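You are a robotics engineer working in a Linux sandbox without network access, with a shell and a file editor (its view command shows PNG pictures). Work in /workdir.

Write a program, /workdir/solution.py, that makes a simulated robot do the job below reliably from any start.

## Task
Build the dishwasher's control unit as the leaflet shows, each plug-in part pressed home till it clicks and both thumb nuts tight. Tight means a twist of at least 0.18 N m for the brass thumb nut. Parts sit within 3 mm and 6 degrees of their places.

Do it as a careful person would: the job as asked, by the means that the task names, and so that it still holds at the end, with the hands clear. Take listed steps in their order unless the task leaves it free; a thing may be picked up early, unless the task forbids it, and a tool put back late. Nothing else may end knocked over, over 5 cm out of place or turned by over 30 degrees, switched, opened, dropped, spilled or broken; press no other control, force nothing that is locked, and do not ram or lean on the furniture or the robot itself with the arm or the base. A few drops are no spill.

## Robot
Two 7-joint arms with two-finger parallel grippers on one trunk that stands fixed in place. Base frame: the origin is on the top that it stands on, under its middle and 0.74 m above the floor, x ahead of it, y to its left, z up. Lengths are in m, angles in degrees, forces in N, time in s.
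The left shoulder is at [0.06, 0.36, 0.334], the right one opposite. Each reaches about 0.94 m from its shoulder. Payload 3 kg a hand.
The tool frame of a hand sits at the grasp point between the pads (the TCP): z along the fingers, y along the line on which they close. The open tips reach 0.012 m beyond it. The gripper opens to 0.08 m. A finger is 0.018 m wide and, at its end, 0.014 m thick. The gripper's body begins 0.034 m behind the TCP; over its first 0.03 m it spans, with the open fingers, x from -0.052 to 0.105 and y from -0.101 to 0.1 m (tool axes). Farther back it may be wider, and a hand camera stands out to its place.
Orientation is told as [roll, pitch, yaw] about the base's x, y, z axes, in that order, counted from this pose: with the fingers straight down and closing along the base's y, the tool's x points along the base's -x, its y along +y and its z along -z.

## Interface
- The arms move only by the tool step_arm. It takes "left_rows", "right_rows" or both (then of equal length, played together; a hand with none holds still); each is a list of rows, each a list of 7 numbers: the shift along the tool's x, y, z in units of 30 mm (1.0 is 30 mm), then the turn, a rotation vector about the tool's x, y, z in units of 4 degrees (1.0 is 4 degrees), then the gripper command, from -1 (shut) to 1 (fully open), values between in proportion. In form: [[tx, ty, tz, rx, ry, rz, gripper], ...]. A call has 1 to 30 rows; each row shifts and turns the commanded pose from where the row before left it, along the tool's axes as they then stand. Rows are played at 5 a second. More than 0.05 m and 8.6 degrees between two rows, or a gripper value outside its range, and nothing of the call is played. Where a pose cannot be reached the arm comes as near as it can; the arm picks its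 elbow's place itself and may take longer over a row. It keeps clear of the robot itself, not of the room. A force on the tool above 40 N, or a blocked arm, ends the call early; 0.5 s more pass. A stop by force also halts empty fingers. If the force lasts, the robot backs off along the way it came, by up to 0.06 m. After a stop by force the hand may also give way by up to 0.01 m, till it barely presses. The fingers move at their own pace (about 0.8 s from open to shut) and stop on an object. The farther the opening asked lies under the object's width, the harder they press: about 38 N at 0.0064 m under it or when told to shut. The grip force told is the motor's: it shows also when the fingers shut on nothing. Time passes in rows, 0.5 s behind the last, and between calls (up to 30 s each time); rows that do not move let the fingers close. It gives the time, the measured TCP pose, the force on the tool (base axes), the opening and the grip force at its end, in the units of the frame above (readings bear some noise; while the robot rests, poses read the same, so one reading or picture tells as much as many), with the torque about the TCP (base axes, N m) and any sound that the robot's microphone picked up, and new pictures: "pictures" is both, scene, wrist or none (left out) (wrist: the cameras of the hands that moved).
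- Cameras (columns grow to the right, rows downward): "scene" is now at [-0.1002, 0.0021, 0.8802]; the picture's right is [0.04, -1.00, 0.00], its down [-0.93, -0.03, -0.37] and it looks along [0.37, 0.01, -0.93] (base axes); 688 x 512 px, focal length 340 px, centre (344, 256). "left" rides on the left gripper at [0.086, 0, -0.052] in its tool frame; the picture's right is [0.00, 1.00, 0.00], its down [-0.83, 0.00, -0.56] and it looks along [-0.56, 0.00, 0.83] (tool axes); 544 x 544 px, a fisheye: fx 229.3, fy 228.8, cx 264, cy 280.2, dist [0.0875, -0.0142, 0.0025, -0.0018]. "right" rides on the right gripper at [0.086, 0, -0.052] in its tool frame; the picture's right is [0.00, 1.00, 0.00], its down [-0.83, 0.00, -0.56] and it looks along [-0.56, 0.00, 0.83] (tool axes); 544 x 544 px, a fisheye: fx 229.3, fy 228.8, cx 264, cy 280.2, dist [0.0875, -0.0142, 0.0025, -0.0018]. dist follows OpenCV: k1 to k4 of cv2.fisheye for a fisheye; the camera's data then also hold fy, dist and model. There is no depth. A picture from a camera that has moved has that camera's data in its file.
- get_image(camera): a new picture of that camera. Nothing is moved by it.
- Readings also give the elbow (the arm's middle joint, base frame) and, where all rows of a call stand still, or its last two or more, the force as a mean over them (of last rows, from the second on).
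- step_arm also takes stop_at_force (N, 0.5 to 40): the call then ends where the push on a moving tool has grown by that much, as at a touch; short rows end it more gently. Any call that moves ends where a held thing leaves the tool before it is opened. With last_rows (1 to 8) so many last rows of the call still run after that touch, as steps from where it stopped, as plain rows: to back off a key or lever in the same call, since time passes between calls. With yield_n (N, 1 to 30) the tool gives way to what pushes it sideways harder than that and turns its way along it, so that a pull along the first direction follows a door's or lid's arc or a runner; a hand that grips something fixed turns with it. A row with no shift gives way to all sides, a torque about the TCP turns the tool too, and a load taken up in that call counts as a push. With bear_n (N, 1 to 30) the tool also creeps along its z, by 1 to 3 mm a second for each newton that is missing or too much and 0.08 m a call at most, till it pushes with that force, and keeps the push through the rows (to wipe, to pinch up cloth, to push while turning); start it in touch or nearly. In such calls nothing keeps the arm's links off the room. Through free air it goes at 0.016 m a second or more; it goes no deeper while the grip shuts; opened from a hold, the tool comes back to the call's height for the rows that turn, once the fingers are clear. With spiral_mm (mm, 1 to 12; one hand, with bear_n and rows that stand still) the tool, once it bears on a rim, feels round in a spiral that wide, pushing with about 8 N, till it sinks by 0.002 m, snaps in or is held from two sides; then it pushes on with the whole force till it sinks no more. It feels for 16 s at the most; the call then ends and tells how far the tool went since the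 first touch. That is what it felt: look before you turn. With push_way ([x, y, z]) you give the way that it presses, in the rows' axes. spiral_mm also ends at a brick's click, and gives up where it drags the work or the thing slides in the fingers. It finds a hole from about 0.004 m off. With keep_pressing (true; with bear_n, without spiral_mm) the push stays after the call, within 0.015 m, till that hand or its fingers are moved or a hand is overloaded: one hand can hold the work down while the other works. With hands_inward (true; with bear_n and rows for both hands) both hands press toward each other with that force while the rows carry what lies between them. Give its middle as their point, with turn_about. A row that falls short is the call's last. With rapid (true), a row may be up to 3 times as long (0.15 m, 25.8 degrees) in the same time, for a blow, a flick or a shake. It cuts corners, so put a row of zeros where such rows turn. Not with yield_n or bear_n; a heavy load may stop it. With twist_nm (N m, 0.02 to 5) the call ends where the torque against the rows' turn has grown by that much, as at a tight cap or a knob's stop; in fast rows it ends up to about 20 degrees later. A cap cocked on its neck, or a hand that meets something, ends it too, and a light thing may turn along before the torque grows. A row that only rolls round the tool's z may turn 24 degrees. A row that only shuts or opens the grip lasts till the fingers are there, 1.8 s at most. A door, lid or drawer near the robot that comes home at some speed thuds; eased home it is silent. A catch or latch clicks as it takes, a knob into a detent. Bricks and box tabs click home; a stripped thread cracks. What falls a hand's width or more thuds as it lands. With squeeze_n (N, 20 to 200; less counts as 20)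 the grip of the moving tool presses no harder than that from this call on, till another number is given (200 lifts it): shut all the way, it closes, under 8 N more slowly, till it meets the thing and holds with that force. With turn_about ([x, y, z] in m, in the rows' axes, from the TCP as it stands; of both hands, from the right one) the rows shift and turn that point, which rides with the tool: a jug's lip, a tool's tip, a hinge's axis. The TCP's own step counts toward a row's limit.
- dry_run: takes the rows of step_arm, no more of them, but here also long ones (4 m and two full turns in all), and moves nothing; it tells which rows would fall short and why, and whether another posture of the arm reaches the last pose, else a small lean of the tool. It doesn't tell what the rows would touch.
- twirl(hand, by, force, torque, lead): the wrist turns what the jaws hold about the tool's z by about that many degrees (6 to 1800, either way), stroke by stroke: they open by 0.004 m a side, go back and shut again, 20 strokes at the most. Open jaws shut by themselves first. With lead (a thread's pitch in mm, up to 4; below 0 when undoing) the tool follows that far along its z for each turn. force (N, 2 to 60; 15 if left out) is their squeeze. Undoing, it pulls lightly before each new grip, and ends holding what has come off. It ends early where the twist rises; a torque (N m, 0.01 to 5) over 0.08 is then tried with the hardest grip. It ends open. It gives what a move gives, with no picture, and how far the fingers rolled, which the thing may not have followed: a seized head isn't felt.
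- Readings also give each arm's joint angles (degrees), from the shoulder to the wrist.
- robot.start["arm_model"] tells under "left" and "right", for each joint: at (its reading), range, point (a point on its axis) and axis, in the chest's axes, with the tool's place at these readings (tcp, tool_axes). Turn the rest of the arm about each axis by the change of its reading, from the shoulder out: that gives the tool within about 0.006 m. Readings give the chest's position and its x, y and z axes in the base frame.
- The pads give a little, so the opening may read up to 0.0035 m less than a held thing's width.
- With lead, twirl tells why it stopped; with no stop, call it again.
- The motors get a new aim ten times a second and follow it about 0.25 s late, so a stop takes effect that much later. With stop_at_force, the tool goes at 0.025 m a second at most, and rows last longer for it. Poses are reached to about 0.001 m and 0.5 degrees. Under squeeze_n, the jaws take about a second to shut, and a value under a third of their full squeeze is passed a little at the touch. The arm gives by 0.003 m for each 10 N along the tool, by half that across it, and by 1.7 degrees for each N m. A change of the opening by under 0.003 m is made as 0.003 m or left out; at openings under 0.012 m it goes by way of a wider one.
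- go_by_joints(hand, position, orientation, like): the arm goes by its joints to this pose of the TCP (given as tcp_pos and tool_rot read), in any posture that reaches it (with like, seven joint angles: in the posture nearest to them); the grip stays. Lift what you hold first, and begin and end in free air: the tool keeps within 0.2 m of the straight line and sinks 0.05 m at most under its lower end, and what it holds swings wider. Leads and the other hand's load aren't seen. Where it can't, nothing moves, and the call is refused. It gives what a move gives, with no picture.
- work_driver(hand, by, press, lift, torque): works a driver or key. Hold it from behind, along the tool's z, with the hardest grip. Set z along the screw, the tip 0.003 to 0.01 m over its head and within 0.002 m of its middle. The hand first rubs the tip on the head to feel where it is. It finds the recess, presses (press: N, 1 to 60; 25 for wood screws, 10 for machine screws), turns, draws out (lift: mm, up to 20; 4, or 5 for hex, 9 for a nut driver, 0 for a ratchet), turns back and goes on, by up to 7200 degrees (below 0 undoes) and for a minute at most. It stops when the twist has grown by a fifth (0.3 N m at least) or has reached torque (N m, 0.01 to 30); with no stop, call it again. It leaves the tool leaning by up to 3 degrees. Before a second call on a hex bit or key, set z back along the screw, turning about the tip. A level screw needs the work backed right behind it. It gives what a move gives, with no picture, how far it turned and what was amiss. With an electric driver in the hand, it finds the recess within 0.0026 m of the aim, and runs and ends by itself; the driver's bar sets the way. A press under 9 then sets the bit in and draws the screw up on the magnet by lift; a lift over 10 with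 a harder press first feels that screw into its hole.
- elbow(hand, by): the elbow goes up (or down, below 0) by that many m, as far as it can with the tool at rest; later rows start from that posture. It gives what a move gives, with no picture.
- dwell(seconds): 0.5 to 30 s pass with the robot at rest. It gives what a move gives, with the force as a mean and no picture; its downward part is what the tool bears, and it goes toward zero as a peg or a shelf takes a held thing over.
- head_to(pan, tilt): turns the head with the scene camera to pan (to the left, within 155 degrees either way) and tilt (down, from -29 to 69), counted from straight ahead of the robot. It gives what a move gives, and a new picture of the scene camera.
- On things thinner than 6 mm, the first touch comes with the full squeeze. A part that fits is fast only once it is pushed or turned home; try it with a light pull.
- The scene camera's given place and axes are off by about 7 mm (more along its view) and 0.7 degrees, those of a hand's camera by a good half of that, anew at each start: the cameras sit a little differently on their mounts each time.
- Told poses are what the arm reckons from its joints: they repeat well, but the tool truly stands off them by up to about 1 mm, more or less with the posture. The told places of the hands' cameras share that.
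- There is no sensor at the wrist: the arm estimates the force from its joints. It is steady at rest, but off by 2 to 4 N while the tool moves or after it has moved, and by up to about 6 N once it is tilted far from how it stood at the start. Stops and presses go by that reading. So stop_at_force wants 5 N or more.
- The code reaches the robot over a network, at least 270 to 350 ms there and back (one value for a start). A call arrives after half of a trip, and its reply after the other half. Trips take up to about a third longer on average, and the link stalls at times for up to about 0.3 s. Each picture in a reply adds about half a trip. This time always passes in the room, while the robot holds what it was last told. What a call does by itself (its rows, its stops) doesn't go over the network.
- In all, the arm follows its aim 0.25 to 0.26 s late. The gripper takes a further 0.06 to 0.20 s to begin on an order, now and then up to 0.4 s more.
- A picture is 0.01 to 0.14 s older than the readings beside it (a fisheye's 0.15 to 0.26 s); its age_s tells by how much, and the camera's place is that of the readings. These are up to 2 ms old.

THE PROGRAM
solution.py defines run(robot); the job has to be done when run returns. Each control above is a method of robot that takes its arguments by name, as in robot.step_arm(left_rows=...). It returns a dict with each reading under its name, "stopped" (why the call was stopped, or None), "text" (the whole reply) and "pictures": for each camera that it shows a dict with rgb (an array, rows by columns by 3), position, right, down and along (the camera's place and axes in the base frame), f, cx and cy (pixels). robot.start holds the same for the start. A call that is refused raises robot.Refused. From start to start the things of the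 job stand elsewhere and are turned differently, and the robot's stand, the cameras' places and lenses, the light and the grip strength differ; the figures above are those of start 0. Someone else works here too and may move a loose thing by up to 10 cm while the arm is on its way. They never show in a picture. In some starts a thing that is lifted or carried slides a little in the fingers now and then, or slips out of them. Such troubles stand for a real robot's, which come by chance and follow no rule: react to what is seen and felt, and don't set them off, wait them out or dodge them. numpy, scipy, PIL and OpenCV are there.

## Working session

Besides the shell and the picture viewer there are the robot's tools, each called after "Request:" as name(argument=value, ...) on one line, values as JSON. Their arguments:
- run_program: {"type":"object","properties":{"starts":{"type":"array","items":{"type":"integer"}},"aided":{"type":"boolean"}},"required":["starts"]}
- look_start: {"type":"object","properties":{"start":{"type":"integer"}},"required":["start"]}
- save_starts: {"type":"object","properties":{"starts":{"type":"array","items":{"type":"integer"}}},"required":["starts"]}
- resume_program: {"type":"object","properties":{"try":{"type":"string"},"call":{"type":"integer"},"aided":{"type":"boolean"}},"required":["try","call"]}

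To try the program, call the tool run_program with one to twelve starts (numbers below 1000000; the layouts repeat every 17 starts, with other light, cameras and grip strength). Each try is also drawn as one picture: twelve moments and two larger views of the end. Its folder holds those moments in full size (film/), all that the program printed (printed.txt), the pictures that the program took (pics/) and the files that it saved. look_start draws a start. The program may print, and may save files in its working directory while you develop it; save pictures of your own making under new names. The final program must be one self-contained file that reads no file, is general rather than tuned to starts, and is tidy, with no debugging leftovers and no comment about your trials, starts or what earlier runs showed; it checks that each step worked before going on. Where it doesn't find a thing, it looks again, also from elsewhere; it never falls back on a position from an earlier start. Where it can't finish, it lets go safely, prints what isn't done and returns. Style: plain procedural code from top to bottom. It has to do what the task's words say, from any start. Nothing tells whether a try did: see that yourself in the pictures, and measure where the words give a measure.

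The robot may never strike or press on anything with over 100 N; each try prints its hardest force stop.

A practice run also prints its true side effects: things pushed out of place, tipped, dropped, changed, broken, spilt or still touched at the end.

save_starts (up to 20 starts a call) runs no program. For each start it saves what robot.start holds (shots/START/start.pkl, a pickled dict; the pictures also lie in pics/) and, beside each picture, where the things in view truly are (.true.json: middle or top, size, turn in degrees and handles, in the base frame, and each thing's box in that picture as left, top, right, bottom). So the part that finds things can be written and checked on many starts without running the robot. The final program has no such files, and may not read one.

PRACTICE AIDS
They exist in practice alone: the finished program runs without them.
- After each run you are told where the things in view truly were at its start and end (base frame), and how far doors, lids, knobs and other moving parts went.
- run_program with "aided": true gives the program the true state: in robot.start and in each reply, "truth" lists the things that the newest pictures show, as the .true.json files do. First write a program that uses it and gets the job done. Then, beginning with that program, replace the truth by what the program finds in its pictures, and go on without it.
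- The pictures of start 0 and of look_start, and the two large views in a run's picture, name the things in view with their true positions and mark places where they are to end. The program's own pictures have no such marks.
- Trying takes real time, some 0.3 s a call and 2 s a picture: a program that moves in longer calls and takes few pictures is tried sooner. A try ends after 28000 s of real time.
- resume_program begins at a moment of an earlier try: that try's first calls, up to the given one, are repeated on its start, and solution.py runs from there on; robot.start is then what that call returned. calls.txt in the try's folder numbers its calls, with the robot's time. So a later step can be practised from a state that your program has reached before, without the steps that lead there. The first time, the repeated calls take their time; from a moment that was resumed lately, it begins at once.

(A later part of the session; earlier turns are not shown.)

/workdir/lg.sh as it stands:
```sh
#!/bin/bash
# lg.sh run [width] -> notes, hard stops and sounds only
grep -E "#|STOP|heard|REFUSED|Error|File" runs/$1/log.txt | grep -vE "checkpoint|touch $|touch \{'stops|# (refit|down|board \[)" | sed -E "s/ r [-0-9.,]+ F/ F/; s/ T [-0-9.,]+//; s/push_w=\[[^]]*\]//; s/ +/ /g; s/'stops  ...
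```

```bash
cd /workdir && ./lg.sh 017_start50 190 | sed -n '17,400p' | grep -v "passed its limit" | cut -c1-170 | head -230
```

```text
 # plan buzzer (36, 52) [ 0.481 -0.442 0.01 ] [0. 0. 1.] ('right', False, False, (1.2))
 # plan buzzer (36, 52) [ 0.391 -0.275 0.01 ] [0. 0. 1.] ('left', True, False, (2.0))
 # first stop [-0.294 -1.062 1.6 ]
 # spiral [-0.094 -1.462 1.2 ]
 # spiral [-0.094 -1.462 1.2 ]
93 209s step_ l (7, -1.0) bear_n=22.0 p 162.2,-77.3,34.2 F -3,4,22 w 20.7 {'heard': 'snap'}
 # pressed True [-0.094 -1.262 -0.8 ]
 # plan capacitor (-18, 52) [ 0.493 -0.278 0.014] [ 0.5 -0.8 -0. ] ('right', False, False, (2.4))
 # plan capacitor (-18, 52) [ 0.39 -0.275 0.022] [-0. 0. 1.] ('left', True, False, (0.8))
129 289s go_by l p 328.9,-244.0,115.5 F 1,-1,-0 w 0.0 STOP: stopped (left hand): the held thing left the tool; the commanded pose is now the measured one {'stopped (left 
 # lost [ 0.329 -0.245 0.096]
 # found capacitor [ 0.444 -0.35 0.014] [0.2 1. 0. ] 1.16
 # plan capacitor (-18, 52) [ 0.443 -0.35 0.014] [0.2 1. 0. ] ('right', False, False, (1.4))
150 336s go_by r p 497.7,-285.3,204.3 F -1,-1,-0 w 0.0 STOP: stopped (right hand): the held thing left the tool; the commanded pose is now the measured one {'heard': 'thu
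 # lost [ 0.491 -0.283 0.201]
 # found capacitor [ 0.498 -0.284 0.022] [0. 0. 1.] 1.33
 # plan capacitor (-18, 52) [ 0.498 -0.284 0.022] [0. 0. 1.] ('left', True, False, (1.4))
 # first stop [-0.304 -0.463 5.599]
 # spiral [-0.104 -0.763 3.699]
 # spiral [-0.104 -0.763 3.699]
176 392s step_ l (7, -1.0) bear_n=22.0 p 202.4,-113.1,52.8 F -4,4,20 w 26.7 {'heard': 'snap'}
 # pressed True [-0.304 -0.763 -0.201]
 # gone program module [0.068 0.184 0.008]
 # plan program module (88, 50) [0.068 0.184 0.008] [-0.2 1. 0. ] None
 # found program module [0.079 0.117 0.008] [-0.2 1. 0. ] 1.64
 # plan program module (88, 50) [0.08 0.117 0.008] [ 0.2 -1. -0. ] ('right', False, False, (6.1))
 # plan program module (88, 50) [ 0.515 -0.175 0.008] [ 0.5 -0.9 -0. ] ('right', False, False, (2.2))
 # plan program module (88, 50) [ 0.516 -0.2 0.016] [0. 0. 1.] ('left', True, False, (2.2))
 # first stop [-0.902 0.114 5.4 ]
 # spiral [-0.802 -0.086 4.4 ]
 # spiral [-0.802 -0.086 4.4 ]
253 571s step_ l (7, -1.0) bear_n=22.0 p 125.0,-39.8,43.2 F -4,4,18 w 41.4 {'heard': 'snap'}
 # pressed True [-0.702 -0.286 0.8 ]
 # plan small relay (-76, 0) [0.186 0.187 0.01 ] [-0.9 -0.5 -0. ] ('right', False, False, (2.3))
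 # plan small relay (-76, 0) [ 0.516 -0.176 0.01 ] [-0.5 -0.9 -0. ] ('right', False, False, (3.2))
282 go_by_joints right REFUSED it found no way there; nothing moved 12,18,10,139,103,19,-140 -> -6,16,6,134,23,81,16
 # plan small relay (-76, 0) [ 0.391 -0.274 0.013] [-0. 0. 1.] ('right', True, False, (3.9))
 # first stop [0.299 0.351 5.709]
 # spiral [0.399 0.451 5.509]
 # spiral [0.399 0.451 5.509]
306 688s step_ r (7, -1.0) bear_n=30.0 p 284.3,-109.2,38.2 F -6,-2,28 w 19.5 {'heard': 'snap'}
 # pressed True [0.499 0.751 0.309]
319 go_by_joints left REFUSED it found no way there; nothing moved 15,-10,31,120,-69,37,93 -> 18,11,57,164,-138,0,96
321 go_by_joints left REFUSED it found no way there; nothing moved 22,0,39,142,-103,18,94 -> 18,11,57,164,-138,0,96
323 go_by_joints left REFUSED it found no way there; nothing moved 20,-9,47,143,-121,9,95 -> 18,11,57,164,-138,0,96
325 go_by_joints left REFUSED it found no way there; nothing moved 23,-13,48,144,-127,6,92 -> 18,11,57,164,-138,0,96
327 go_by_joints left REFUSED it found no way there; nothing moved 24,-15,48,144,-130,4,90 -> 18,11,57,164,-138,0,96
 # plan small relay (-28, 0) [0.024 0.098 0.01 ] [-0.9 -0.3 -0. ] ('right', False, False, (5.6))
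 # no route
 # plan small relay (-28, 0) [0.024 0.098 0.01 ] [-0.9 -0.3 -0. ] ('left', False, False, (7.4))
352 go_by_joints left REFUSED it found no way there; nothing moved 126,14,-35,150,-155,-20,-183 -> 79,-10,-4,161,-159,-12,-198
356 go_by_joints left REFUSED it found no way there; nothing moved 62,-17,-29,162,-157,-18,-156 -> 57,42,8,95,-8,43,-172
357 go_by_joints left REFUSED it found no way there; nothing moved 62,-17,-29,162,-157,-18,-156 -> 59,13,-10,129,-82,13,-164
358 go_by_joints left REFUSED it found no way there; nothing moved 62,-17,-29,162,-157,-18,-156 -> 59,-2,-10,119,-82,13,-164
359 go_by_joints left REFUSED it found no way there; nothing moved 62,-17,-29,162,-157,-18,-156 -> 59,-17,-10,109,-82,13,-164
 # put back False
 # found small relay [0.024 0.1 0.01 ] [0.9 0.4 0. ] 1.12
390 go_by_joints left REFUSED it found no way there; nothing moved 12,-20,13,133,75,34,-106 -> 75,4,31,162,151,-1,-158
392 go_by_joints left REFUSED it found no way there; nothing moved 42,-8,24,147,114,16,-132 -> 75,4,31,162,151,-1,-158
394 go_by_joints left REFUSED it found no way there; nothing moved 49,-2,37,155,132,8,-144 -> 75,4,31,162,151,-1,-158
396 go_by_joints left REFUSED it found no way there; nothing moved 84,-12,6,161,103,4,-111 -> 75,4,31,162,151,-1,-158
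398 go_by_joints left REFUSED it found no way there; nothing moved 80,-13,10,136,102,4,-110 -> 75,4,31,162,151,-1,-158
401 go_by_joints left REFUSED it found no way there; nothing moved 95,1,-19,137,-70,32,-13 -> 145,12,-54,158,-142,-11,-12
403 go_by_joints left REFUSED it found no way there; nothing moved 95,1,-19,137,-70,32,-13 -> 145,12,-54,158,-142,-11,-12
405 go_by_joints left REFUSED it found no way there; nothing moved 95,1,-19,137,-70,32,-13 -> 145,12,-54,158,-142,-11,-12
407 go_by_joints left REFUSED it found no way there; nothing moved 95,1,-19,137,-70,32,-13 -> 145,12,-54,158,-142,-11,-12
409 go_by_joints left REFUSED it found no way there; nothing moved 95,1,-19,137,-70,32,-13 -> 145,12,-54,158,-142,-11,-12
411 go_by_joints left REFUSED it found no way there; nothing moved 72,-5,5,136,-62,35,-22 -> -11,-15,100,157,-137,-19,-18
413 go_by_joints left REFUSED it found no way there; nothing moved 59,-10,18,135,-52,37,-32 -> -11,-15,100,157,-137,-19,-18
415 go_by_joints left REFUSED it found no way there; nothing moved 49,-15,27,133,-41,39,-42 -> -11,-15,100,157,-137,-19,-18
417 go_by_joints left REFUSED it found no way there; nothing moved 46,-18,30,129,-34,43,-50 -> -11,-15,100,157,-137,-19,-18
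419 go_by_joints left REFUSED it found no way there; nothing moved 45,-20,30,123,-29,48,-56 -> -11,-15,100,157,-137,-19,-18
 # plan small relay (-28, 0) [0.024 0.099 0.01 ] [-0.9 -0.4 -0. ] ('left', False, False, (7.3))
 # no route
 # plan small relay (-28, 0) [0.024 0.099 0.01 ] [-0.9 -0.4 -0. ] ('right', False, False, (7.7))
 # no route
 # plan small relay (-28, 0) [0.024 0.099 0.01 ] [-0.9 -0.4 -0. ] ('right', False, False, (8.7))
 # no route
 # plan small relay (-28, 0) [0.024 0.099 0.01 ] [-0.9 -0.4 -0. ] ('right', False, False, (8.9))
 # no route
 # plan small relay (-28, 0) [0.024 0.099 0.01 ] [-0.9 -0.4 -0. ] ('left', False, False, (12.0))
427 go_by_joints left REFUSED it found no way there; nothing moved 20,1,42,158,-122,-5,9 -> 5,28,37,159,-136,-19,20
429 go_by_joints left REFUSED it found no way there; nothing moved 14,-1,38,149,-126,-12,11 -> 5,28,37,159,-136,-19,20
431 go_by_joints left REFUSED it found no way there; nothing moved 10,-2,36,144,-130,-16,13 -> 5,28,37,159,-136,-19,20
433 go_by_joints left REFUSED it found no way there; nothing moved 10,13,34,152,-131,-18,15 -> 5,28,37,159,-136,-19,20
435 go_by_joints left REFUSED it found no way there; nothing moved 11,5,32,145,-133,-19,17 -> 5,28,37,159,-136,-19,20
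 # no route
 # plan small relay (-28, 0) [0.024 0.099 0.01 ] [-0.9 -0.4 -0. ] ('left', False, False, (13.0))
439 go_by_joints left REFUSED it found no way there; nothing moved -18,53,77,132,139,-21,-63 -> -18,51,75,156,146,-21,-70
441 go_by_joints left REFUSED it found no way there; nothing moved -18,53,77,144,138,-21,-61 -> -18,51,75,156,146,-21,-70
443 go_by_joints left REFUSED it found no way there; nothing moved -18,38,77,140,139,-21,-62 -> -18,51,75,156,146,-21,-70
445 go_by_joints left REFUSED it found no way there; nothing moved -19,31,78,139,137,-21,-60 -> -18,51,75,156,146,-21,-70
447 go_by_joints left REFUSED it found no way there; nothing moved -19,42,78,148,137,-20,-60 -> -18,51,75,156,146,-21,-70
 # no route
 # plan small relay (-28, 0) [0.024 0.099 0.01 ] [-0.9 -0.4 -0. ] ('right', False, 'rough', (6.5))
 # no route
 # plan small relay (-28, 0) [0.024 0.099 0.01 ] [-0.9 -0.4 -0. ] ('right', False, 'rough', (6.2))
 # no route
 # plan small relay (-28, 0) [0.024 0.099 0.01 ] [-0.9 -0.4 -0. ] ('right', False, 'rough', (6.5))
 # no route
 # plan small relay (-28, 0) [0.024 0.099 0.01 ] [-0.9 -0.4 -0. ] ('right', False, 'rough', (6.6))
 # no route
 # plan small relay (-28, 0) [0.024 0.099 0.01 ] [-0.9 -0.4 -0. ] ('right', False, 'rough', (6.8))
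 # no route
 # plan small relay (-28, 0) [0.024 0.099 0.01 ] [-0.9 -0.4 -0. ] ('right', False, 'rough', (7.1))
 # no route
 # plan small relay (-28, 0) [0.024 0.099 0.01 ] [-0.9 -0.4 -0. ] ('right', False, 'rough', (7.7))
 # no route
 # plan small relay (-28, 0) [0.024 0.099 0.01 ] [-0.9 -0.4 -0. ] ('right', False, 'rough', (7.9))
 # no route
 # plan small relay (-28, 0) [0.024 0.099 0.01 ] [-0.9 -0.4 -0. ] ('left', False, 'rough', (8.1))
454 go_by_joints left REFUSED it found no way there; nothing moved 32,-1,25,139,-66,34,80 -> 39,8,36,162,-132,-7,80
456 go_by_joints left REFUSED it found no way there; nothing moved 32,-2,25,139,-66,34,80 -> 39,8,36,162,-132,-7,80
458 go_by_joints left REFUSED it found no way there; nothing moved 32,-1,25,139,-66,34,80 -> 39,8,36,162,-132,-7,80
460 go_by_joints left REFUSED it found no way there; nothing moved 32,-1,25,139,-66,34,80 -> 39,8,36,162,-132,-7,80
462 go_by_joints left REFUSED it found no way there; nothing moved 32,-1,25,139,-66,34,80 -> 39,8,36,162,-132,-7,80
 # no route
 # plan small relay (-28, 0) [0.024 0.099 0.01 ] [-0.9 -0.4 -0. ] ('left', False, 'rough', (8.3))
463 go_by_joints left REFUSED it found no way there; nothing moved 32,-1,25,139,-66,34,80 -> 36,6,41,163,-133,-4,98
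465 go_by_joints left REFUSED it found no way there; nothing moved 37,2,30,151,-100,15,90 -> 36,6,41,163,-133,-4,98
467 go_by_joints left REFUSED it found no way there; nothing moved 49,-8,18,156,-76,12,67 -> 36,6,41,163,-133,-4,98
469 go_by_joints left REFUSED it found no way there; nothing moved 42,-2,15,139,-66,36,93 -> 36,6,41,163,-133,-4,98
471 go_by_joints left REFUSED it found no way there; nothing moved 42,-2,15,139,-66,35,93 -> 36,6,41,163,-133,-4,98
 # no route
 # plan small relay (-28, 0) [0.024 0.099 0.01 ] [-0.9 -0.4 -0. ] ('left', False, 'rough', (8.9))
486 go_by_joints left REFUSED it found no way there; nothing moved 17,7,30,157,-138,-14,71 -> 51,44,0,91,-17,44,94
487 go_by_joints left REFUSED it found no way there; nothing moved 17,7,30,157,-138,-14,71 -> 34,26,15,124,-78,15,82
488 go_by_joints left REFUSED it found no way there; nothing moved 17,7,30,157,-138,-14,71 -> 34,11,15,114,-78,15,82
489 go_by_joints left REFUSED it found no way there; nothing moved 17,7,30,157,-138,-14,71 -> 34,-4,15,104,-78,15,82
490 go_by_joints left REFUSED it found no way there; nothing moved 17,7,30,157,-138,-14,71 -> 17,-11,15,116,-69,31,71
 # put back False
 # found small relay [0.027 0.097 0.01 ] [0.9 0.4 0. ] 1.25
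 # plan small relay (-28, 0) [0.028 0.097 0.01 ] [-0.9 -0.4 -0. ] ('right', False, 'rough', (7.6))
 # found small relay [ 0.366 -0.249 0.01 ] [-0. 1. 0.] 1.37
 # plan small relay (-28, 0) [ 0.366 -0.249 0.01 ] [-1. 0. 0.] ('left', False, False, (1.5))
 # plan small relay (-28, 0) [ 0.367 -0.25 0.01 ] [1. 0. 0.] ('right', False, False, (2.3))
 # plan small relay (-28, 0) [ 0.342 -0.249 0.013] [ 0. -0. 1.] ('left', True, False, (3.8))
 # first stop [ 0.247 -0.834 5.799]
 # spiral [ 0.347 -1.334 3.899]
 # spiral [ 0.347 -1.334 3.899]
620 1508s step_ l (7, -1.0) bear_n=22.0 p 249.1,-85.9,38.8 F -5,4,22 w 27.3 {'heard': 'snap'}
 # pressed True [ 0.247 -1.134 0.099]
 # plan small relay (20, 0) [0.002 0.168 0.01 ] [-0.6 -0.8 -0. ] ('right', False, False, (5.8))
643 go_by_joints right REFUSED it found no way there; nothing moved 5,5,16,129,43,43,-5 -> 63,26,32,133,87,16,44
645 go_by_joints right REFUSED it found no way there; nothing moved 34,16,24,131,65,29,19 -> 63,26,32,133,87,16,44
647 go_by_joints right REFUSED it found no way there; nothing moved 34,9,24,132,60,34,26 -> 63,26,32,133,87,16,44
649 go_by_joints right REFUSED it found no way there; nothing moved 33,9,24,106,60,34,27 -> 63,26,32,133,87,16,44
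651 go_by_joints right REFUSED it found no way there; nothing moved 47,17,29,120,73,25,35 -> 63,26,32,133,87,16,44
 # no route
 # plan small relay (20, 0) [0.002 0.168 0.01 ] [-0.6 -0.8 -0. ] ('left', False, False, (10.4))
 # no route
 # plan small relay (20, 0) [0.002 0.168 0.01 ] [-0.6 -0.8 -0. ] ('left', False, False, (10.4))
 # no route
 # plan small relay (20, 0) [0.002 0.168 0.01 ] [-0.6 -0.8 -0. ] ('right', False, False, (5.2))
656 go_by_joints right REFUSED it found no way there; nothing moved 1,-54,60,159,55,75,-1 -> 14,58,64,135,-77,26,-188
658 go_by_joints right REFUSED it found no way there; nothing moved 6,-54,50,156,47,79,3 -> 14,58,64,135,-77,26,-188
660 go_by_joints right REFUSED it found no way there; nothing moved 10,2,56,146,-15,53,-92 -> 14,58,64,135,-77,26,-188
662 go_by_joints right REFUSED it found no way there; nothing moved 12,14,60,131,-46,39,-141 -> 14,58,64,135,-77,26,-188
664 go_by_joints right REFUSED it found no way there; nothing moved -8,12,81,130,-40,44,-146 -> 14,58,64,135,-77,26,-188
 # no route
 # plan small relay (20, 0) [0.002 0.168 0.01 ] [-0.6 -0.8 -0. ] ('right', False, False, (9.1))
665 go_by_joints right REFUSED it found no way there; nothing moved -8,12,81,130,-40,44,-146 -> 47,34,47,125,-25,43,58
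667 go_by_joints right REFUSED it found no way there; nothing moved -22,19,99,126,-44,55,-145 -> 47,34,47,125,-25,43,58
669 go_by_joints right REFUSED it found no way there; nothing moved -27,22,107,122,-44,63,-146 -> 47,34,47,125,-25,43,58
671 go_by_joints right REFUSED it found no way there; nothing moved -24,6,51,118,-22,69,-147 -> 47,34,47,125,-25,43,58
673 go_by_joints right REFUSED it found no way there; nothing moved -37,3,63,114,-18,75,-150 -> 47,34,47,125,-25,43,58
 # no route
 # plan small relay (20, 0) [0.002 0.168 0.01 ] [-0.6 -0.8 -0. ] ('left', False, False, (10.6))
 # plan small relay (20, 0) [ 0.491 -0.249 0.01 ] [ 0.9 -0.5 -0. ] ('right', False, False, (2.1))
 # plan small relay (20, 0) [ 0.389 -0.274 0.013] [ 0. -0. -1.] ('right', False, False, (2.5))
724 go_by_joints right REFUSED it found no way there; nothing moved -8,24,4,119,19,89,16 -> -11,4,15,160,71,36,-152
726 1781s go_by r p 404.9,-272.3,90.8 F -0,-2,-3 w 0.0 STOP: stopped (right hand): the held thing left the tool; the commanded pose is now the measured one {'stopped (rig
 # lost [ 0.406 -0.265 0.081]
 # found small relay [ 0.441 -0.297 0.01 ] [1. 0.2 0. ] 1.49
 # plan small relay (20, 0) [ 0.441 -0.297 0.01 ] [1. 0.2 0. ] ('right', False, False, (1.8))
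 # plan small relay (20, 0) [ 0.39 -0.274 0.013] [-0. -0. 1.] ('left', True, False, (0.9))
 # first stop [-0.278 -1.276 5.501]
 # spiral [ 0.022 -1.076 3.501]
 # spiral [ 0.022 -1.076 3.501]
769 1872s step_ l (7, -1.0) bear_n=22.0 p 210.0,-49.5,36.8 F -8,4,21 w 27.3 {'heard': 'snap'}
 # pressed True [ 0.022 -1.376 -0.199]
 # plan heater relay (78, 0) [0.073 0.048 0.015] [0. 0. 1.] ('right', False, 'rough', (8.3))
 # blocked [ 0.363 -0.299 31.5 ]
 # plan heater relay (78, 0) [0.073 0.048 0.015] [0. 0. 1.] ('right', False, 'rough', (8.0))
 # blocked [ 0.393 0.201 31.5 ]
 # plan heater relay (78, 0) [0.072 0.047 0.015] [0. 0. 1.] ('right', False, 'rough', (8.7))
 # found heater relay [0.165 0.175 0.015] [0. 0. 1.] 1.45
 # plan heater relay (78, 0) [0.165 0.175 0.015] [0. 0. 1.] ('right', True, False, (5.3))
 # first stop [ 0.109 -0.33 5.208]
 # spiral [ 0.209 -0.23 5.008]
 # spiral [ 0.209 -0.23 5.008]
832 2033s step_ r (7, -1.0) bear_n=30.0 p 171.0,-4.8,40.0 F -0,-8,27 w 27.9 {'heard': 'snap'}
 # pressed True [1.009 0.47 0.408]
 # plan yellow fuse (-36, -50) [ 0.575 -0.102 0.006] [0. 1. 0.] ('right', False, False, (4.0))
 # plan yellow fuse (-36, -50) [ 0.54 -0.175 0.006] [-0.5 -0.9 0. ] ('right', False, False, (3.9))
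 # plan yellow fuse (-36, -50) [ 0.539 -0.2 0.012] [-0. -0. 1.] ('right', True, False, (0.6))
 # first stop [-0.259 -0.435 5.699]
 # spiral [-0.259 -0.435 3.299]
 # spiral [-0.259 -0.435 3.299]
892 2159s step_ r (7, -1.0) bear_n=22.0 p 285.1,-50.0,35.0 F -2,-11,21 w 27.3 {'heard': 'snap'}
 # pressed True [ 0.041 -0.635 0.199]
 # plan red fuse (-80, -50) [ 0.3 -0.324 0.006] [0.9 0.5 0. ] ('right', False, False, (3.2))
 # plan red fuse (-80, -50) [ 0.29 -0.299 0.012] [ 0. -0. 1.] ('left', True, False, (1.9))
 # first stop [ 0.16 -1.063 5.101]
 # spiral [ 0.06 -1.063 3.101]
 # spiral [ 0.06 -1.063 3.101]
934 2257s step_ l (7, -1.0) bear_n=22.0 p 317.2,-81.0,34.4 F -4,7,21 w 27.3 {'heard': 'snap'}
 # pressed True [-0.04 -1.163 -0.199]
 # plan blue jumper (74, -50) [ 0.468 -0.1 0.007] [0.4 0.9 0. ] ('left', False, False, (1.8))
 # plan blue jumper (74, -50) [ 0.366 -0.275 0.007] [ 1. -0. 0.] ('right', False, False, (3.1))
963 2322s go_by r p 474.2,-283.4,190.1 F 0,-1,0 w 0.0 STOP: stopped (right hand): the held thing left the tool; the commanded pose is now the measured one {'heard': 'thud
 # lost [ 0.473 -0.285 0.177]
 # found blue jumper [ 0.331 -0.333 0.007] [0.7 0.7 0. ] 1.39
 # plan blue jumper (74, -50) [ 0.331 -0.333 0.007] [-0.7 -0.7 -0. ] ('right', False, False, (7.0))
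979 go_by_joints right REFUSED it found no way there; nothing moved 2,-1,8,167,128,25,-160 -> 6,11,2,142,6,82,4
 # plan blue jumper (74, -50) [ 0.314 -0.299 0.011] [-0. 0. 1.] ('left', True, False, (2.9))
 # first stop [-0.409 -0.265 2.1 ]
1003 2408s step_ l (7, -1.0) bear_n=14.0 p 204.2,25.4,36.4 F -3,3,13 w 14.1 {'heard': 'snap'}
 # pressed True [-0.309 -0.365 1.1 ]
 # plan white jumper (26, -50) [ 0.134 -0.23 0.007] [0.8 0.6 0. ] ('left', False, False, (9.5))
1015 2434s go_by l p 306.4,-287.9,118.1 F -2,-1,-2 w 0.0 STOP: stopped (left hand): the held thing left the tool; the commanded pose is now the measured one {'stopped (le
 # lost [ 0.299 -0.292 0.107]
 # found white jumper [ 0.427 -0.282 0.007] [-0.1 1. 0. ] 1.22
 # plan white jumper (26, -50) [ 0.426 -0.283 0.007] [ 0.1 -1. -0. ] ('right', False, False, (3.2))
 # plan white jumper (26, -50) [ 0.339 -0.274 0.011] [-0. -0. 1.] ('left', True, False, (2.1))
 # first stop [ 0.146 -0.478 4.4 ]
 # spiral [ 0.146 -0.378 4.4 ]
 # spiral [ 0.146 -0.378 4.4 ]
1063 2533s step_ l (7, -1.0) bear_n=30.0 p 239.3,-7.7,35.5 F -8,8,29 w 14.1 {'heard': 'snap'}
 # pressed True [-0.154 -0.178 -1.4 ]
```

```bash
cd /workdir && sed -n '1790,1900p' runs/017_start50/log.txt | sed -E "s/push_w=\[[^]]*\]//; s/ +/ /g" | cut -c1-190
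```

```text
1378 3780s go_by r p 221.9,-51.9,118.4 r -0.1,16.1,100.4 F 2,0,1 T 0.04,0.17,-0.13 w 23.4 
1379 pic 237 right
1380 3782s go_by r p 221.6,-70.7,118.4 r 0.3,5.8,74.8 F -1,0,-2 T -0.24,0.04,-0.10 w 23.4 
1381 pic 238 right
1382 3785s go_by r p 233.6,-64.8,118.8 r 0.0,16.4,-10.6 F -0,-3,0 T 0.31,-0.07,-0.36 w 23.4 
1383 pic 239 right
1384 3787s go_by r p 246.8,-62.0,117.5 r -1.5,24.3,-5.8 F -1,-2,-1 T 0.13,-0.02,-0.21 w 23.4 
1385 3788s go_by r p 262.0,-62.3,122.2 r 0.0,32.3,0.1 F -0,-3,1 T 0.32,0.09,-0.30 w 23.4 
1386 pic 240 right
 # stray thumb nut [ 0.303 -0.182 0.042] [-0.59 -0.76 0.28] 2.99 0.6 [231, 232, 233, 234, 235, 236, 237, 238, 239, 240]
 # plan thumb nut (-127, 0) [ 0.303 -0.182 0.042] [-0.6 -0.8 0.3] ('left', False, 'rough', (6.2))
1387 3803s go_by r p 497.8,-360.7,244.1 r 12.4,11.2,3.6 F -1,-2,-1 T 0.24,0.08,-0.21 w 23.4 
1388 3806s go_by r p 332.6,-748.5,399.4 r 0.0,0.0,0.2 F -0,-2,-1 T 0.14,0.03,0.01 w 23.4 
1389 3808s go_by l p 653.6,304.3,512.0 r 13.3,13.7,-121.7 F -0,-1,-0 T 0.05,-0.19,0.00 w 80.1 
1390 3812s go_by l p 312.0,-202.2,115.6 r 0.0,-11.7,112.1 F -3,-0,-3 T 0.19,-0.19,-0.27 w 80.1 
1391 3813s step_ l (1, 0.02) p 311.9,-202.3,115.4 r 0.0,-11.8,112.1 F -3,-0,-3 T 0.17,-0.18,-0.26 w 41.1 
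1392 pic 241 left
1393 3816s step_ l (2, 0.02) stop_a=7.0 p 309.5,-197.4,89.2 r 0.0,-11.8,112.1 F -2,-0,-0 T 0.17,-0.28,-0.02 w 41.1 
1394 3818s step_ l (13, 0.02) stop_a=7.0 p 308.8,-195.9,79.2 r -0.1,-11.8,112.1 F -2,-1,1 T 0.27,-0.27,-0.01 w 41.1 STOP: stopped in row 5 touch 
 # blocked [ 2.685 -5.693 29.152]
1395 3819s step_ l (2, 0.02) p 311.9,-202.2,115.0 r 0.0,-12.3,112.1 F -2,-0,-1 T 0.07,-0.32,-0.20 w 41.1 
 # checkpoint call 1395 cpu 657 [('thumb nut', (-127, 0))]
1396 3823s go_by l p 307.9,-178.1,154.1 r 0.0,16.4,-144.9 F -1,-2,-0 T 0.34,-0.17,-0.05 w 41.1 
1397 pic 242 left
1398 3826s go_by l p 298.9,-177.6,154.3 r 0.0,16.2,-44.8 F -3,-1,-1 T 0.20,-0.38,-0.24 w 41.1 
1399 pic 243 left
1400 3830s go_by l p 300.3,-186.3,153.8 r 0.1,16.2,55.2 F -3,0,1 T 0.04,-0.42,-0.10 w 41.1 
1401 pic 244 left
1402 3834s go_by l p 250.2,-69.3,184.0 r -0.1,29.4,-14.7 F -2,-2,1 T 0.08,-0.43,-0.32 w 41.1 
1403 pic 245 left
1404 3838s go_by l p 225.7,-53.0,119.3 r 0.0,6.2,-100.4 F -1,-2,0 T 0.31,-0.35,-0.08 w 41.1 
1405 pic 246 left
1406 3840s go_by l p 219.1,-53.8,118.3 r -0.1,6.1,-59.8 F -1,-2,-1 T 0.36,-0.36,-0.12 w 41.1 
1407 pic 247 left
1408 3843s go_by l p 215.9,-64.0,119.0 r -0.1,6.5,10.0 F -1,-0,0 T 0.03,-0.06,-0.07 w 41.1 
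1409 pic 248 left
1410 3845s go_by l p 305.3,-148.6,309.5 r -16.6,3.4,2.8 F -3,-2,-0 T 0.12,-0.28,-0.03 w 41.1 
1411 3847s go_by l p 262.4,-62.3,121.6 r -0.4,32.5,-0.4 F -2,-1,1 T 0.28,-0.34,-0.14 w 41.1 
1412 pic 249 left
1413 3850s go_by l p 546.3,301.5,691.4 r -1.9,-38.5,-7.1 F -1,-1,0 T 0.13,-0.05,0.09 w 41.1 
1414 3854s go_by l p 332.1,749.4,399.8 r 0.0,-0.2,-0.1 F -2,-1,-1 T 0.31,-0.28,-0.09 w 41.1 
1415 3856s go_by r p 488.8,-352.2,280.1 r 9.7,11.1,10.1 F 0,-1,-1 T 0.06,0.11,-0.08 w 23.4 
1416 3859s go_by r p 250.8,-54.8,183.8 r 0.0,29.5,15.0 F 0,-2,-1 T 0.40,0.23,-0.17 w 23.4 
1417 pic 250 right
1418 3862s go_by r p 221.6,-52.0,118.4 r -0.1,16.0,100.3 F 1,-1,0 T 0.09,0.24,-0.05 w 23.4 
1419 pic 251 right
1420 3864s go_by r p 221.7,-70.7,119.2 r 0.1,6.0,74.9 F -0,-1,-1 T 0.02,0.27,-0.02 w 23.4 
1421 pic 252 right
1422 3867s go_by r p 233.4,-64.7,118.9 r -0.1,16.2,-10.4 F -2,-2,-1 T 0.32,-0.06,-0.10 w 23.4 
1423 pic 253 right
1424 3870s go_by r p 247.3,-62.0,117.9 r -1.2,24.2,-5.5 F -1,-1,0 T 0.16,-0.12,-0.27 w 23.4 
1425 3871s go_by r p 262.2,-62.4,122.1 r 0.2,32.5,0.3 F -2,-1,-0 T 0.13,-0.14,-0.22 w 23.4 
1426 pic 254 right
 # stray thumb nut [ 0.302 -0.182 0.043] [ 0.6 0.75 -0.28] 3.13 0.61 [245, 246, 247, 248, 249, 250, 251, 252, 253, 254]
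 # plan thumb nut (-127, 0) [ 0.302 -0.182 0.043] [ 0.6 0.7 -0.3] ('left', False, 'rough', (6.6))
1427 3885s go_by r p 498.3,-361.5,244.1 r 12.5,11.0,3.8 F 1,-1,-2 T 0.33,0.24,-0.21 w 23.4 
1428 3888s go_by r p 333.1,-748.9,400.4 r 0.2,-0.1,0.2 F -1,-2,-1 T 0.23,-0.05,-0.22 w 23.4 
1429 3891s go_by l p 651.7,306.2,515.5 r 13.3,-13.5,-35.4 F -2,-0,-1 T 0.06,-0.34,-0.01 w 41.1 
1430 3895s go_by l p 311.0,-202.7,115.7 r 0.0,12.0,-68.7 F -1,-0,1 T 0.08,-0.11,-0.20 w 41.1 
1431 3896s step_ l (1, 0.02) p 311.0,-202.6,115.6 r 0.0,12.0,-68.7 F -1,-0,1 T 0.06,-0.13,-0.20 w 41.1 
1432 pic 255 left
1433 3898s step_ l (2, 0.02) stop_a=7.0 p 308.7,-197.4,89.7 r 0.0,11.9,-68.7 F -2,-2,1 T 0.21,-0.28,-0.17 w 41.1 
1434 3900s step_ l (13, 0.02) stop_a=7.0 p 308.2,-195.4,78.8 r 0.1,12.0,-68.7 F -2,-1,0 T 0.20,-0.44,-0.16 w 41.1 STOP: stopped in row 5 touch 
 # blocked [ 2.632 -5.469 27.901]
1435 3902s step_ l (2, 0.02) p 310.0,-203.2,116.2 r 0.0,11.9,-69.3 F -3,-1,1 T 0.18,-0.47,-0.34 w 41.1 
 # checkpoint call 1435 cpu 670 [('thumb nut', (-127, 0))]
1436 3904s go_by l p 303.6,-175.6,154.2 r 0.0,16.1,-99.9 F -1,-1,0 T 0.16,-0.25,-0.21 w 41.1 
1437 pic 256 left
1438 3906s go_by l p 298.7,-177.7,154.1 r 0.0,16.4,-44.9 F -1,-0,0 T 0.08,-0.01,-0.15 w 41.1 
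1439 pic 257 left
1440 3910s go_by l p 299.2,-186.0,154.2 r 0.2,16.2,55.3 F -2,-0,2 T -0.02,-0.34,0.02 w 41.1 
1441 pic 258 left
 # found thumb nut [ 0.419 -0.174 0.006] [0. 0. 1.] 0.91
 # plan thumb nut (-127, 0) [ 0.419 -0.174 0.006] [0. 0. 1.] ('left', True, False, (0.5))
1442 3917s go_by l p 410.4,-180.5,92.8 r -0.7,-0.2,-164.3 F -26,2,27 T 0.53,-0.19,0.68 w 42.3 
1443 3918s go_by l p 418.8,-174.3,129.9 r 0.0,0.0,-165.2 F -2,-0,1 T 0.10,-0.38,-0.06 w 41.1 
1444 3919s go_by l p 418.5,-174.5,96.1 r -0.5,-0.2,-165.0 F -1,-1,2 T 0.31,-0.29,-0.09 w 41.1 STOP: stopped (left hand): the force on the tool passed its limit at 82 N (the readings are from
1445 3920s go_by l p 418.8,-174.1,130.8 r 0.2,-0.1,-165.0 F -1,-1,0 T 0.09,-0.19,-0.11 w 41.1 {'stops so far': '1, the hardest at 82 N'}
1446 3922s go_by l p 419.0,-174.1,96.0 r -0.4,-0.3,-165.0 F -4,-1,2 T 0.11,-0.43,-0.04 w 40.8 STOP: stopped (left hand): the force on the tool passed its limit at 108 N (the readings are fro
1447 3923s go_by l p 418.6,-173.8,130.4 r 0.2,-0.2,-165.0 F -0,-0,-0 T 0.02,-0.12,-0.11 w 41.1 {'stops so far': '2, the hardest at 108 N'}
1448 3924s go_by l p 418.2,-174.9,96.2 r -0.2,-0.2,-164.9 F -1,0,0 T 0.18,-0.27,-0.08 w 41.1 STOP: stopped (left hand): the force on the tool passed its limit at 113 N (the readings are from
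1449 3926s go_by l p 418.1,-174.4,146.6 r -0.1,-0.2,-164.9 F -0,-1,0 T 0.07,-0.14,-0.10 w 41.1 {'stops so far': '3, the hardest at 113 N'}
1450 3927s go_by l p 418.4,-175.0,96.0 r -0.6,-0.3,-164.8 F -3,-1,3 T 0.22,-0.24,-0.03 w 41.1 STOP: stopped (left hand): the force on the tool passed its limit at 172 N (the readings are fro
 # no route
 # checkpoint call 1450 cpu 671 [('thumb nut', (-127, 0))]
 # plan thumb nut (-127, 0) [ 0.419 -0.174 0.006] [0. 0. 1.] ('left', True, False, (0.5))
1451 3929s go_by l p 412.2,-176.8,95.5 r -1.1,-0.9,157.6 F -2,-0,2 T 0.25,-0.19,-0.11 w 41.1 STOP: stopped (left hand): the force on the tool passed its limit at 43 N (the readings are from 
1452 3931s go_by l p 414.2,-176.6,92.7 r -0.7,-0.7,146.6 F -8,2,12 T 0.53,-0.35,0.17 w 40.8 {'stops so far': '5, the hardest at 172 N'}
1453 3932s go_by l p 414.1,-175.9,92.9 r -0.7,-0.6,135.6 F -20,9,29 T 0.80,-0.43,0.38 w 39.9 {'stops so far': '5, the hardest at 172 N'}
1454 3933s go_by l p 418.5,-174.2,129.8 r 0.1,-0.2,135.0 F -1,-1,-0 T 0.23,-0.47,-0.11 w 41.1 {'stops so far': '5, the hardest at 172 N'}
1455 3934s go_by l p 418.9,-174.1,80.5 r 0.1,-0.2,135.0 F -1,-1,2 T 0.14,-0.42,-0.03 w 41.1 {'stops so far': '5, the hardest at 172 N'}
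1456 3935s step_ l (1, 0.04) p 418.9,-174.1,80.5 r 0.2,-0.1,135.0 F -1,-1,1 T 0.12,-0.41,-0.02 w 41.1 {'stops so far': '5, the hardest at 172 N'}
1457 pic 259 left
 # refit [-4.05 4.65 0. ] 1.33
 # checkpoint call 1457 cpu 671 [('thumb nut', (-127, 0))]
 # plan thumb nut (-127, 0) [ 0.414 -0.17 0.006] [0. 0. 1.] ('left', True, False, (0.5))
1458 3938s go_by l p 418.6,-169.9,81.4 r 0.2,0.4,179.5 F 8,-3,-0 T 0.16,-0.31,-0.49 w 40.5 {'stops so far': '5, the hardest at 172 N'}
1459 3940s go_by l p 419.0,-170.3,131.8 r 0.5,0.3,179.5 F -0,-0,-1 T 0.16,-0.14,-0.02 w 41.1 {'stops so far': '5, the hardest at 172 N'}
1460 3941s go_by l p 416.4,-169.5,92.1 r -0.4,-0.1,180.0 F -3,-2,0 T 0.21,-0.41,-0.04 w 41.1 STOP: stopped (left hand): the force on the tool passed its limit at 88 N (the readings are from 
1461 3942s go_by l p 413.8,-169.4,129.8 r 0.0,0.0,180.0 F -2,-0,-0 T 0.07,-0.34,-0.24 w 41.1 {'stops so far': '6, the hardest at 172 N'}
1462 3944s go_by l p 414.5,-170.8,92.8 r -0.3,-0.1,-180.0 F -3,-0,4 T 0.39,-0.21,-0.01 w 41.1 STOP: stopped (left hand): the force on the tool passed its limit at 62 N (the readings are from
1463 3945s go_by l p 413.9,-169.5,129.9 r -0.2,-0.1,-180.0 F -2,0,1 T 0.09,-0.33,-0.20 w 41.1 {'stops so far': '7, the hardest at 172 N'}
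1464 3946s go_by l p 415.4,-169.7,92.8 r -0.4,-0.2,180.0 F -3,0,4 T 0.16,-0.31,-0.06 w 41.1 STOP: stopped (left hand): the force on the tool passed its limit at 84 N (the readings are from a
1465 3948s go_by l p 414.4,-169.5,130.0 r -0.1,-0.1,180.0 F -2,-1,0 T 0.17,-0.34,-0.10 w 41.1 {'stops so far': '8, the hardest at 172 N'}
1466 3949s go_by l p 414.8,-170.7,92.9 r -0.5,-0.3,180.0 F -2,-0,4 T 0.38,-0.27,0.03 w 41.4 STOP: stopped (left hand): the force on the tool passed its limit at 73 N (the readings are from a
 # no route
 # checkpoint call 1466 cpu 671 [('thumb nut', (-127, 0))]
 # plan thumb nut (-127, 0) [ 0.414 -0.17 0.006] [0. 0. 1.] ('left', True, False, (0.5))
1467 3951s go_by l p 414.5,-169.9,79.9 r -0.2,-0.1,165.1 F -3,-1,-1 T 0.22,-0.27,0.11 w 41.1 {'stops so far': '9, the hardest at 172 N'}
1468 3952s step_ l (1, 0.04) p 414.3,-170.0,80.4 r 0.0,0.0,165.1 F -3,-1,-1 T 0.22,-0.32,0.08 w 41.1 {'stops so far': '9, the hardest at 172 N'}
1469 pic 260 left
```

```bash
cd /workdir && ./lg.sh 017_start50 190 | grep -v "passed its limit" | grep -v REFUSED | awk '/plan spacer/{f=1} f' | cut -c1-150 | head -110
```

```text
 # plan spacer (-127, 0) [-0.092 -0.034 0.026] [0. 0. 1.] ('left', False, False, (5.2))
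 # no route
 # plan spacer (-127, 0) [-0.092 -0.034 0.026] [0. 0. 1.] ('left', False, False, (5.3))
 # no route
 # plan spacer (-127, 0) [-0.092 -0.034 0.026] [0. 0. 1.] ('left', False, False, (5.3))
 # no route
 # plan spacer (-127, 0) [-0.092 -0.034 0.026] [0. 0. 1.] ('right', False, False, (5.4))
 # no route
 # plan spacer (-127, 0) [-0.092 -0.034 0.026] [0. 0. 1.] ('left', False, False, (5.7))
 # no route
 # plan spacer (-127, 0) [-0.092 -0.034 0.026] [0. 0. 1.] ('right', False, False, (5.8))
 # plan spacer (-127, 0) [ 0.29 -0.3 0.026] [0. 0. 1.] ('left', True, False, (1.9))
 # first stop [-0.567 -0.02 -0.3 ]
 # spiral [-0.567 -0.02 -0.3 ]
 # spiral [-0.567 -0.02 -0.3 ]
 # plan spacer (127, 0) [-0.082 0.2 0.026] [0. 0. 1.] ('left', False, False, (4.2))
 # plan spacer (127, 0) [0.167 0.149 0.026] [0. 0. 1.] ('right', True, False, (1.1))
 # first stop [ 0.659 -1.071 0. ]
 # spiral [ 0.659 -1.071 0. ]
 # spiral [ 0.659 -1.071 0. ]
 # plan guard (0, 0) [0.344 0.033 0.014] [0. 0. 1.] ('left', True, False, (1.2))
1155 2777s step_ l (6, -1.0) p 344.1,33.4,87.3 F -2,-0,2 w 7.8 STOP: stopped in row 6 (left hand): the held thing left the tool; the commanded pose is
 # lost [0.344 0.033 0.078]
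 # found guard [0.342 0.033 0.014] [0. 0. 1.] 1.53
 # plan guard (0, 0) [0.342 0.033 0.014] [0. 0. 1.] ('left', True, False, (0.9))
 # first stop [ 0.154 -0.453 19.602]
1177 2819s step_ l (7, -1.0) bear_n=14.0 spiral=4 p 223.5,-62.9,85.5 F -2,-2,1 w 51.6 STOP: stopped in row 7 (left hand): it sank and bears again, or 
 # spiral [-0.946 -0.953 -0.898]
 # spiral [-0.946 -0.953 -0.898]
 # plan thumb nut (-127, 0) [ 0.428 -0.198 0.006] [0. 0. 1.] ('left', True, False, (0.5))
 # board None
 # board None
 # first stop [0.134 0.316 6.9 ]
 # spiral [0.134 0.316 6.9 ]
 # spiral [0.134 0.316 6.9 ]
 # twirl 1.5 [-1.366 0.516 5.1 ]
 # twirl 3.0 [-1.366 0.516 5.2 ]
 # twirl 4.5 [-0.966 0.516 1.9 ]
 # twirl 6.0 [-0.966 0.816 1.9 ]
 # twirl 7.5 [-1.266 0.816 1.8 ]
 # twirl 9.0 [-0.766 0.816 1.5 ]
 # twirl 10.5 [-0.966 1.016 2. ]
 # twirl 12.0 [-0.966 1.016 2.6 ]
 # twirl 13.5 [-1.266 0.816 3.5 ]
 # twirl 15.0 [-1.066 1.016 1.6 ]
 # twirl 16.5 [-1.166 1.316 2. ]
 # twirl 18.0 [-0.966 1.616 1.9 ]
 # twirl 19.5 [-0.866 1.616 2.1 ]
 # twirl 21.0 [-0.466 1.416 2.6 ]
 # stray thumb nut [ 0.318 -0.146 0.074] [ 0.07 -0.07 1. ] 3.04 0.44 [189, 190, 191, 192, 193, 194, 195, 196, 197, 198]
 # plan thumb nut (-127, 0) [ 0.319 -0.146 0.074] [0. 0. 1.] ('left', True, False, (1.5))
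1266 3572s go_by l p 318.9,-147.4,135.0 F -2,-1,-1 w 0.0 STOP: stopped (left hand): the held thing left the tool; the commanded pose is now the measur
 # lost [ 0.319 -0.147 0.126]
 # stray thumb nut [ 0.328 -0.146 0.076] [-0.28 0.18 -0.94] 3.01 0.49 [203, 204, 205, 206, 207, 208, 209, 210, 211, 212]
 # plan thumb nut (-127, 0) [ 0.328 -0.146 0.076] [-0.3 0.2 -0.9] ('left', False, 'rough', (1.3))
1309 3654s step_ l (6, -1.0) p 328.2,-145.6,131.4 F -2,1,-0 w 0.0 STOP: stopped in row 5 (left hand): the held thing left the tool; the commanded pose
 # lost [ 0.328 -0.146 0.121]
 # stray thumb nut [ 0.329 -0.147 0.076] [-0.26 0.28 -0.92] 3.06 0.5 [217, 218, 219, 220, 221, 222, 223, 224, 225, 226]
 # plan thumb nut (-127, 0) [ 0.329 -0.147 0.076] [-0.3 0.3 -0.9] ('left', False, 'rough', (1.3))
1353 3741s go_by l p 388.4,-152.3,126.1 F -0,3,-2 w 0.0 STOP: stopped (left hand): the held thing left the tool; the commanded pose is now the measure
 # lost [ 0.388 -0.152 0.115]
 # stray thumb nut [ 0.303 -0.182 0.042] [-0.59 -0.76 0.28] 2.99 0.6 [231, 232, 233, 234, 235, 236, 237, 238, 239, 240]
 # plan thumb nut (-127, 0) [ 0.303 -0.182 0.042] [-0.6 -0.8 0.3] ('left', False, 'rough', (6.2))
 # blocked [ 2.685 -5.693 29.152]
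 # stray thumb nut [ 0.302 -0.182 0.043] [ 0.6 0.75 -0.28] 3.13 0.61 [245, 246, 247, 248, 249, 250, 251, 252, 253, 254]
 # plan thumb nut (-127, 0) [ 0.302 -0.182 0.043] [ 0.6 0.7 -0.3] ('left', False, 'rough', (6.6))
 # blocked [ 2.632 -5.469 27.901]
 # found thumb nut [ 0.419 -0.174 0.006] [0. 0. 1.] 0.91
 # plan thumb nut (-127, 0) [ 0.419 -0.174 0.006] [0. 0. 1.] ('left', True, False, (0.5))
 # no route
 # plan thumb nut (-127, 0) [ 0.419 -0.174 0.006] [0. 0. 1.] ('left', True, False, (0.5))
 # plan thumb nut (-127, 0) [ 0.414 -0.17 0.006] [0. 0. 1.] ('left', True, False, (0.5))
 # no route
 # plan thumb nut (-127, 0) [ 0.414 -0.17 0.006] [0. 0. 1.] ('left', True, False, (0.5))
 # gone thumb nut [ 0.414 -0.17 0.006]
 # plan thumb nut (-127, 0) [ 0.56 -0.336 0.006] [0. 0. 1.] ('right', True, False, (2.2))
 # board None
 # board None
 # first stop [-0.019 0.759 1.099]
 # spiral [-0.019 0.759 1.099]
 # spiral [-0.019 0.759 1.099]
 # put back True
 # found thumb nut [ 0.561 -0.337 0.006] [0. 0. 1.] 1.06
 # plan thumb nut (-127, 0) [ 0.561 -0.337 0.006] [0. 0. 1.] ('right', True, False, (0.6))
 # board None
 # board None
 # first stop [ 0.519 0.006 16.199]
1774 4605s step_ r (7, -1.0) bear_n=14.0 spiral=4 p 395.8,-140.3,96.4 F 2,-1,-0 w 24.3 STOP: stopped in row 7 (right hand): it sank and bears again, o
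 # spiral [ 0.019 -2.194 13.799]
 # spiral [ 0.019 -2.194 13.799]
 # twirl 1.5 [ 0.019 -1.294 13.699]
1777 4679s twirl r by=540 lead=1.0 torque=0.28 p 396.1,-140.1,92.4 F 0,-2,0 w 39.6 STOP: the twist at the wrist rose to the torque asked for {}
 # twirl 2.3 [ 0.319 -1.994 9.799]
 # twirl 3.8 [ 0.319 -1.994 10.899]
 # twirl 5.3 [ 0.419 -2.294 6.499]
1783 4842s twirl r by=540 lead=1.0 torque=0.28 p 395.0,-140.3,88.8 F 1,-1,-0 w 40.5 STOP: the twist at the wrist rose to the torque asked for {}
 # twirl 6.4 [-0.781 -2.194 6.199]
 # board None
 # board None
```

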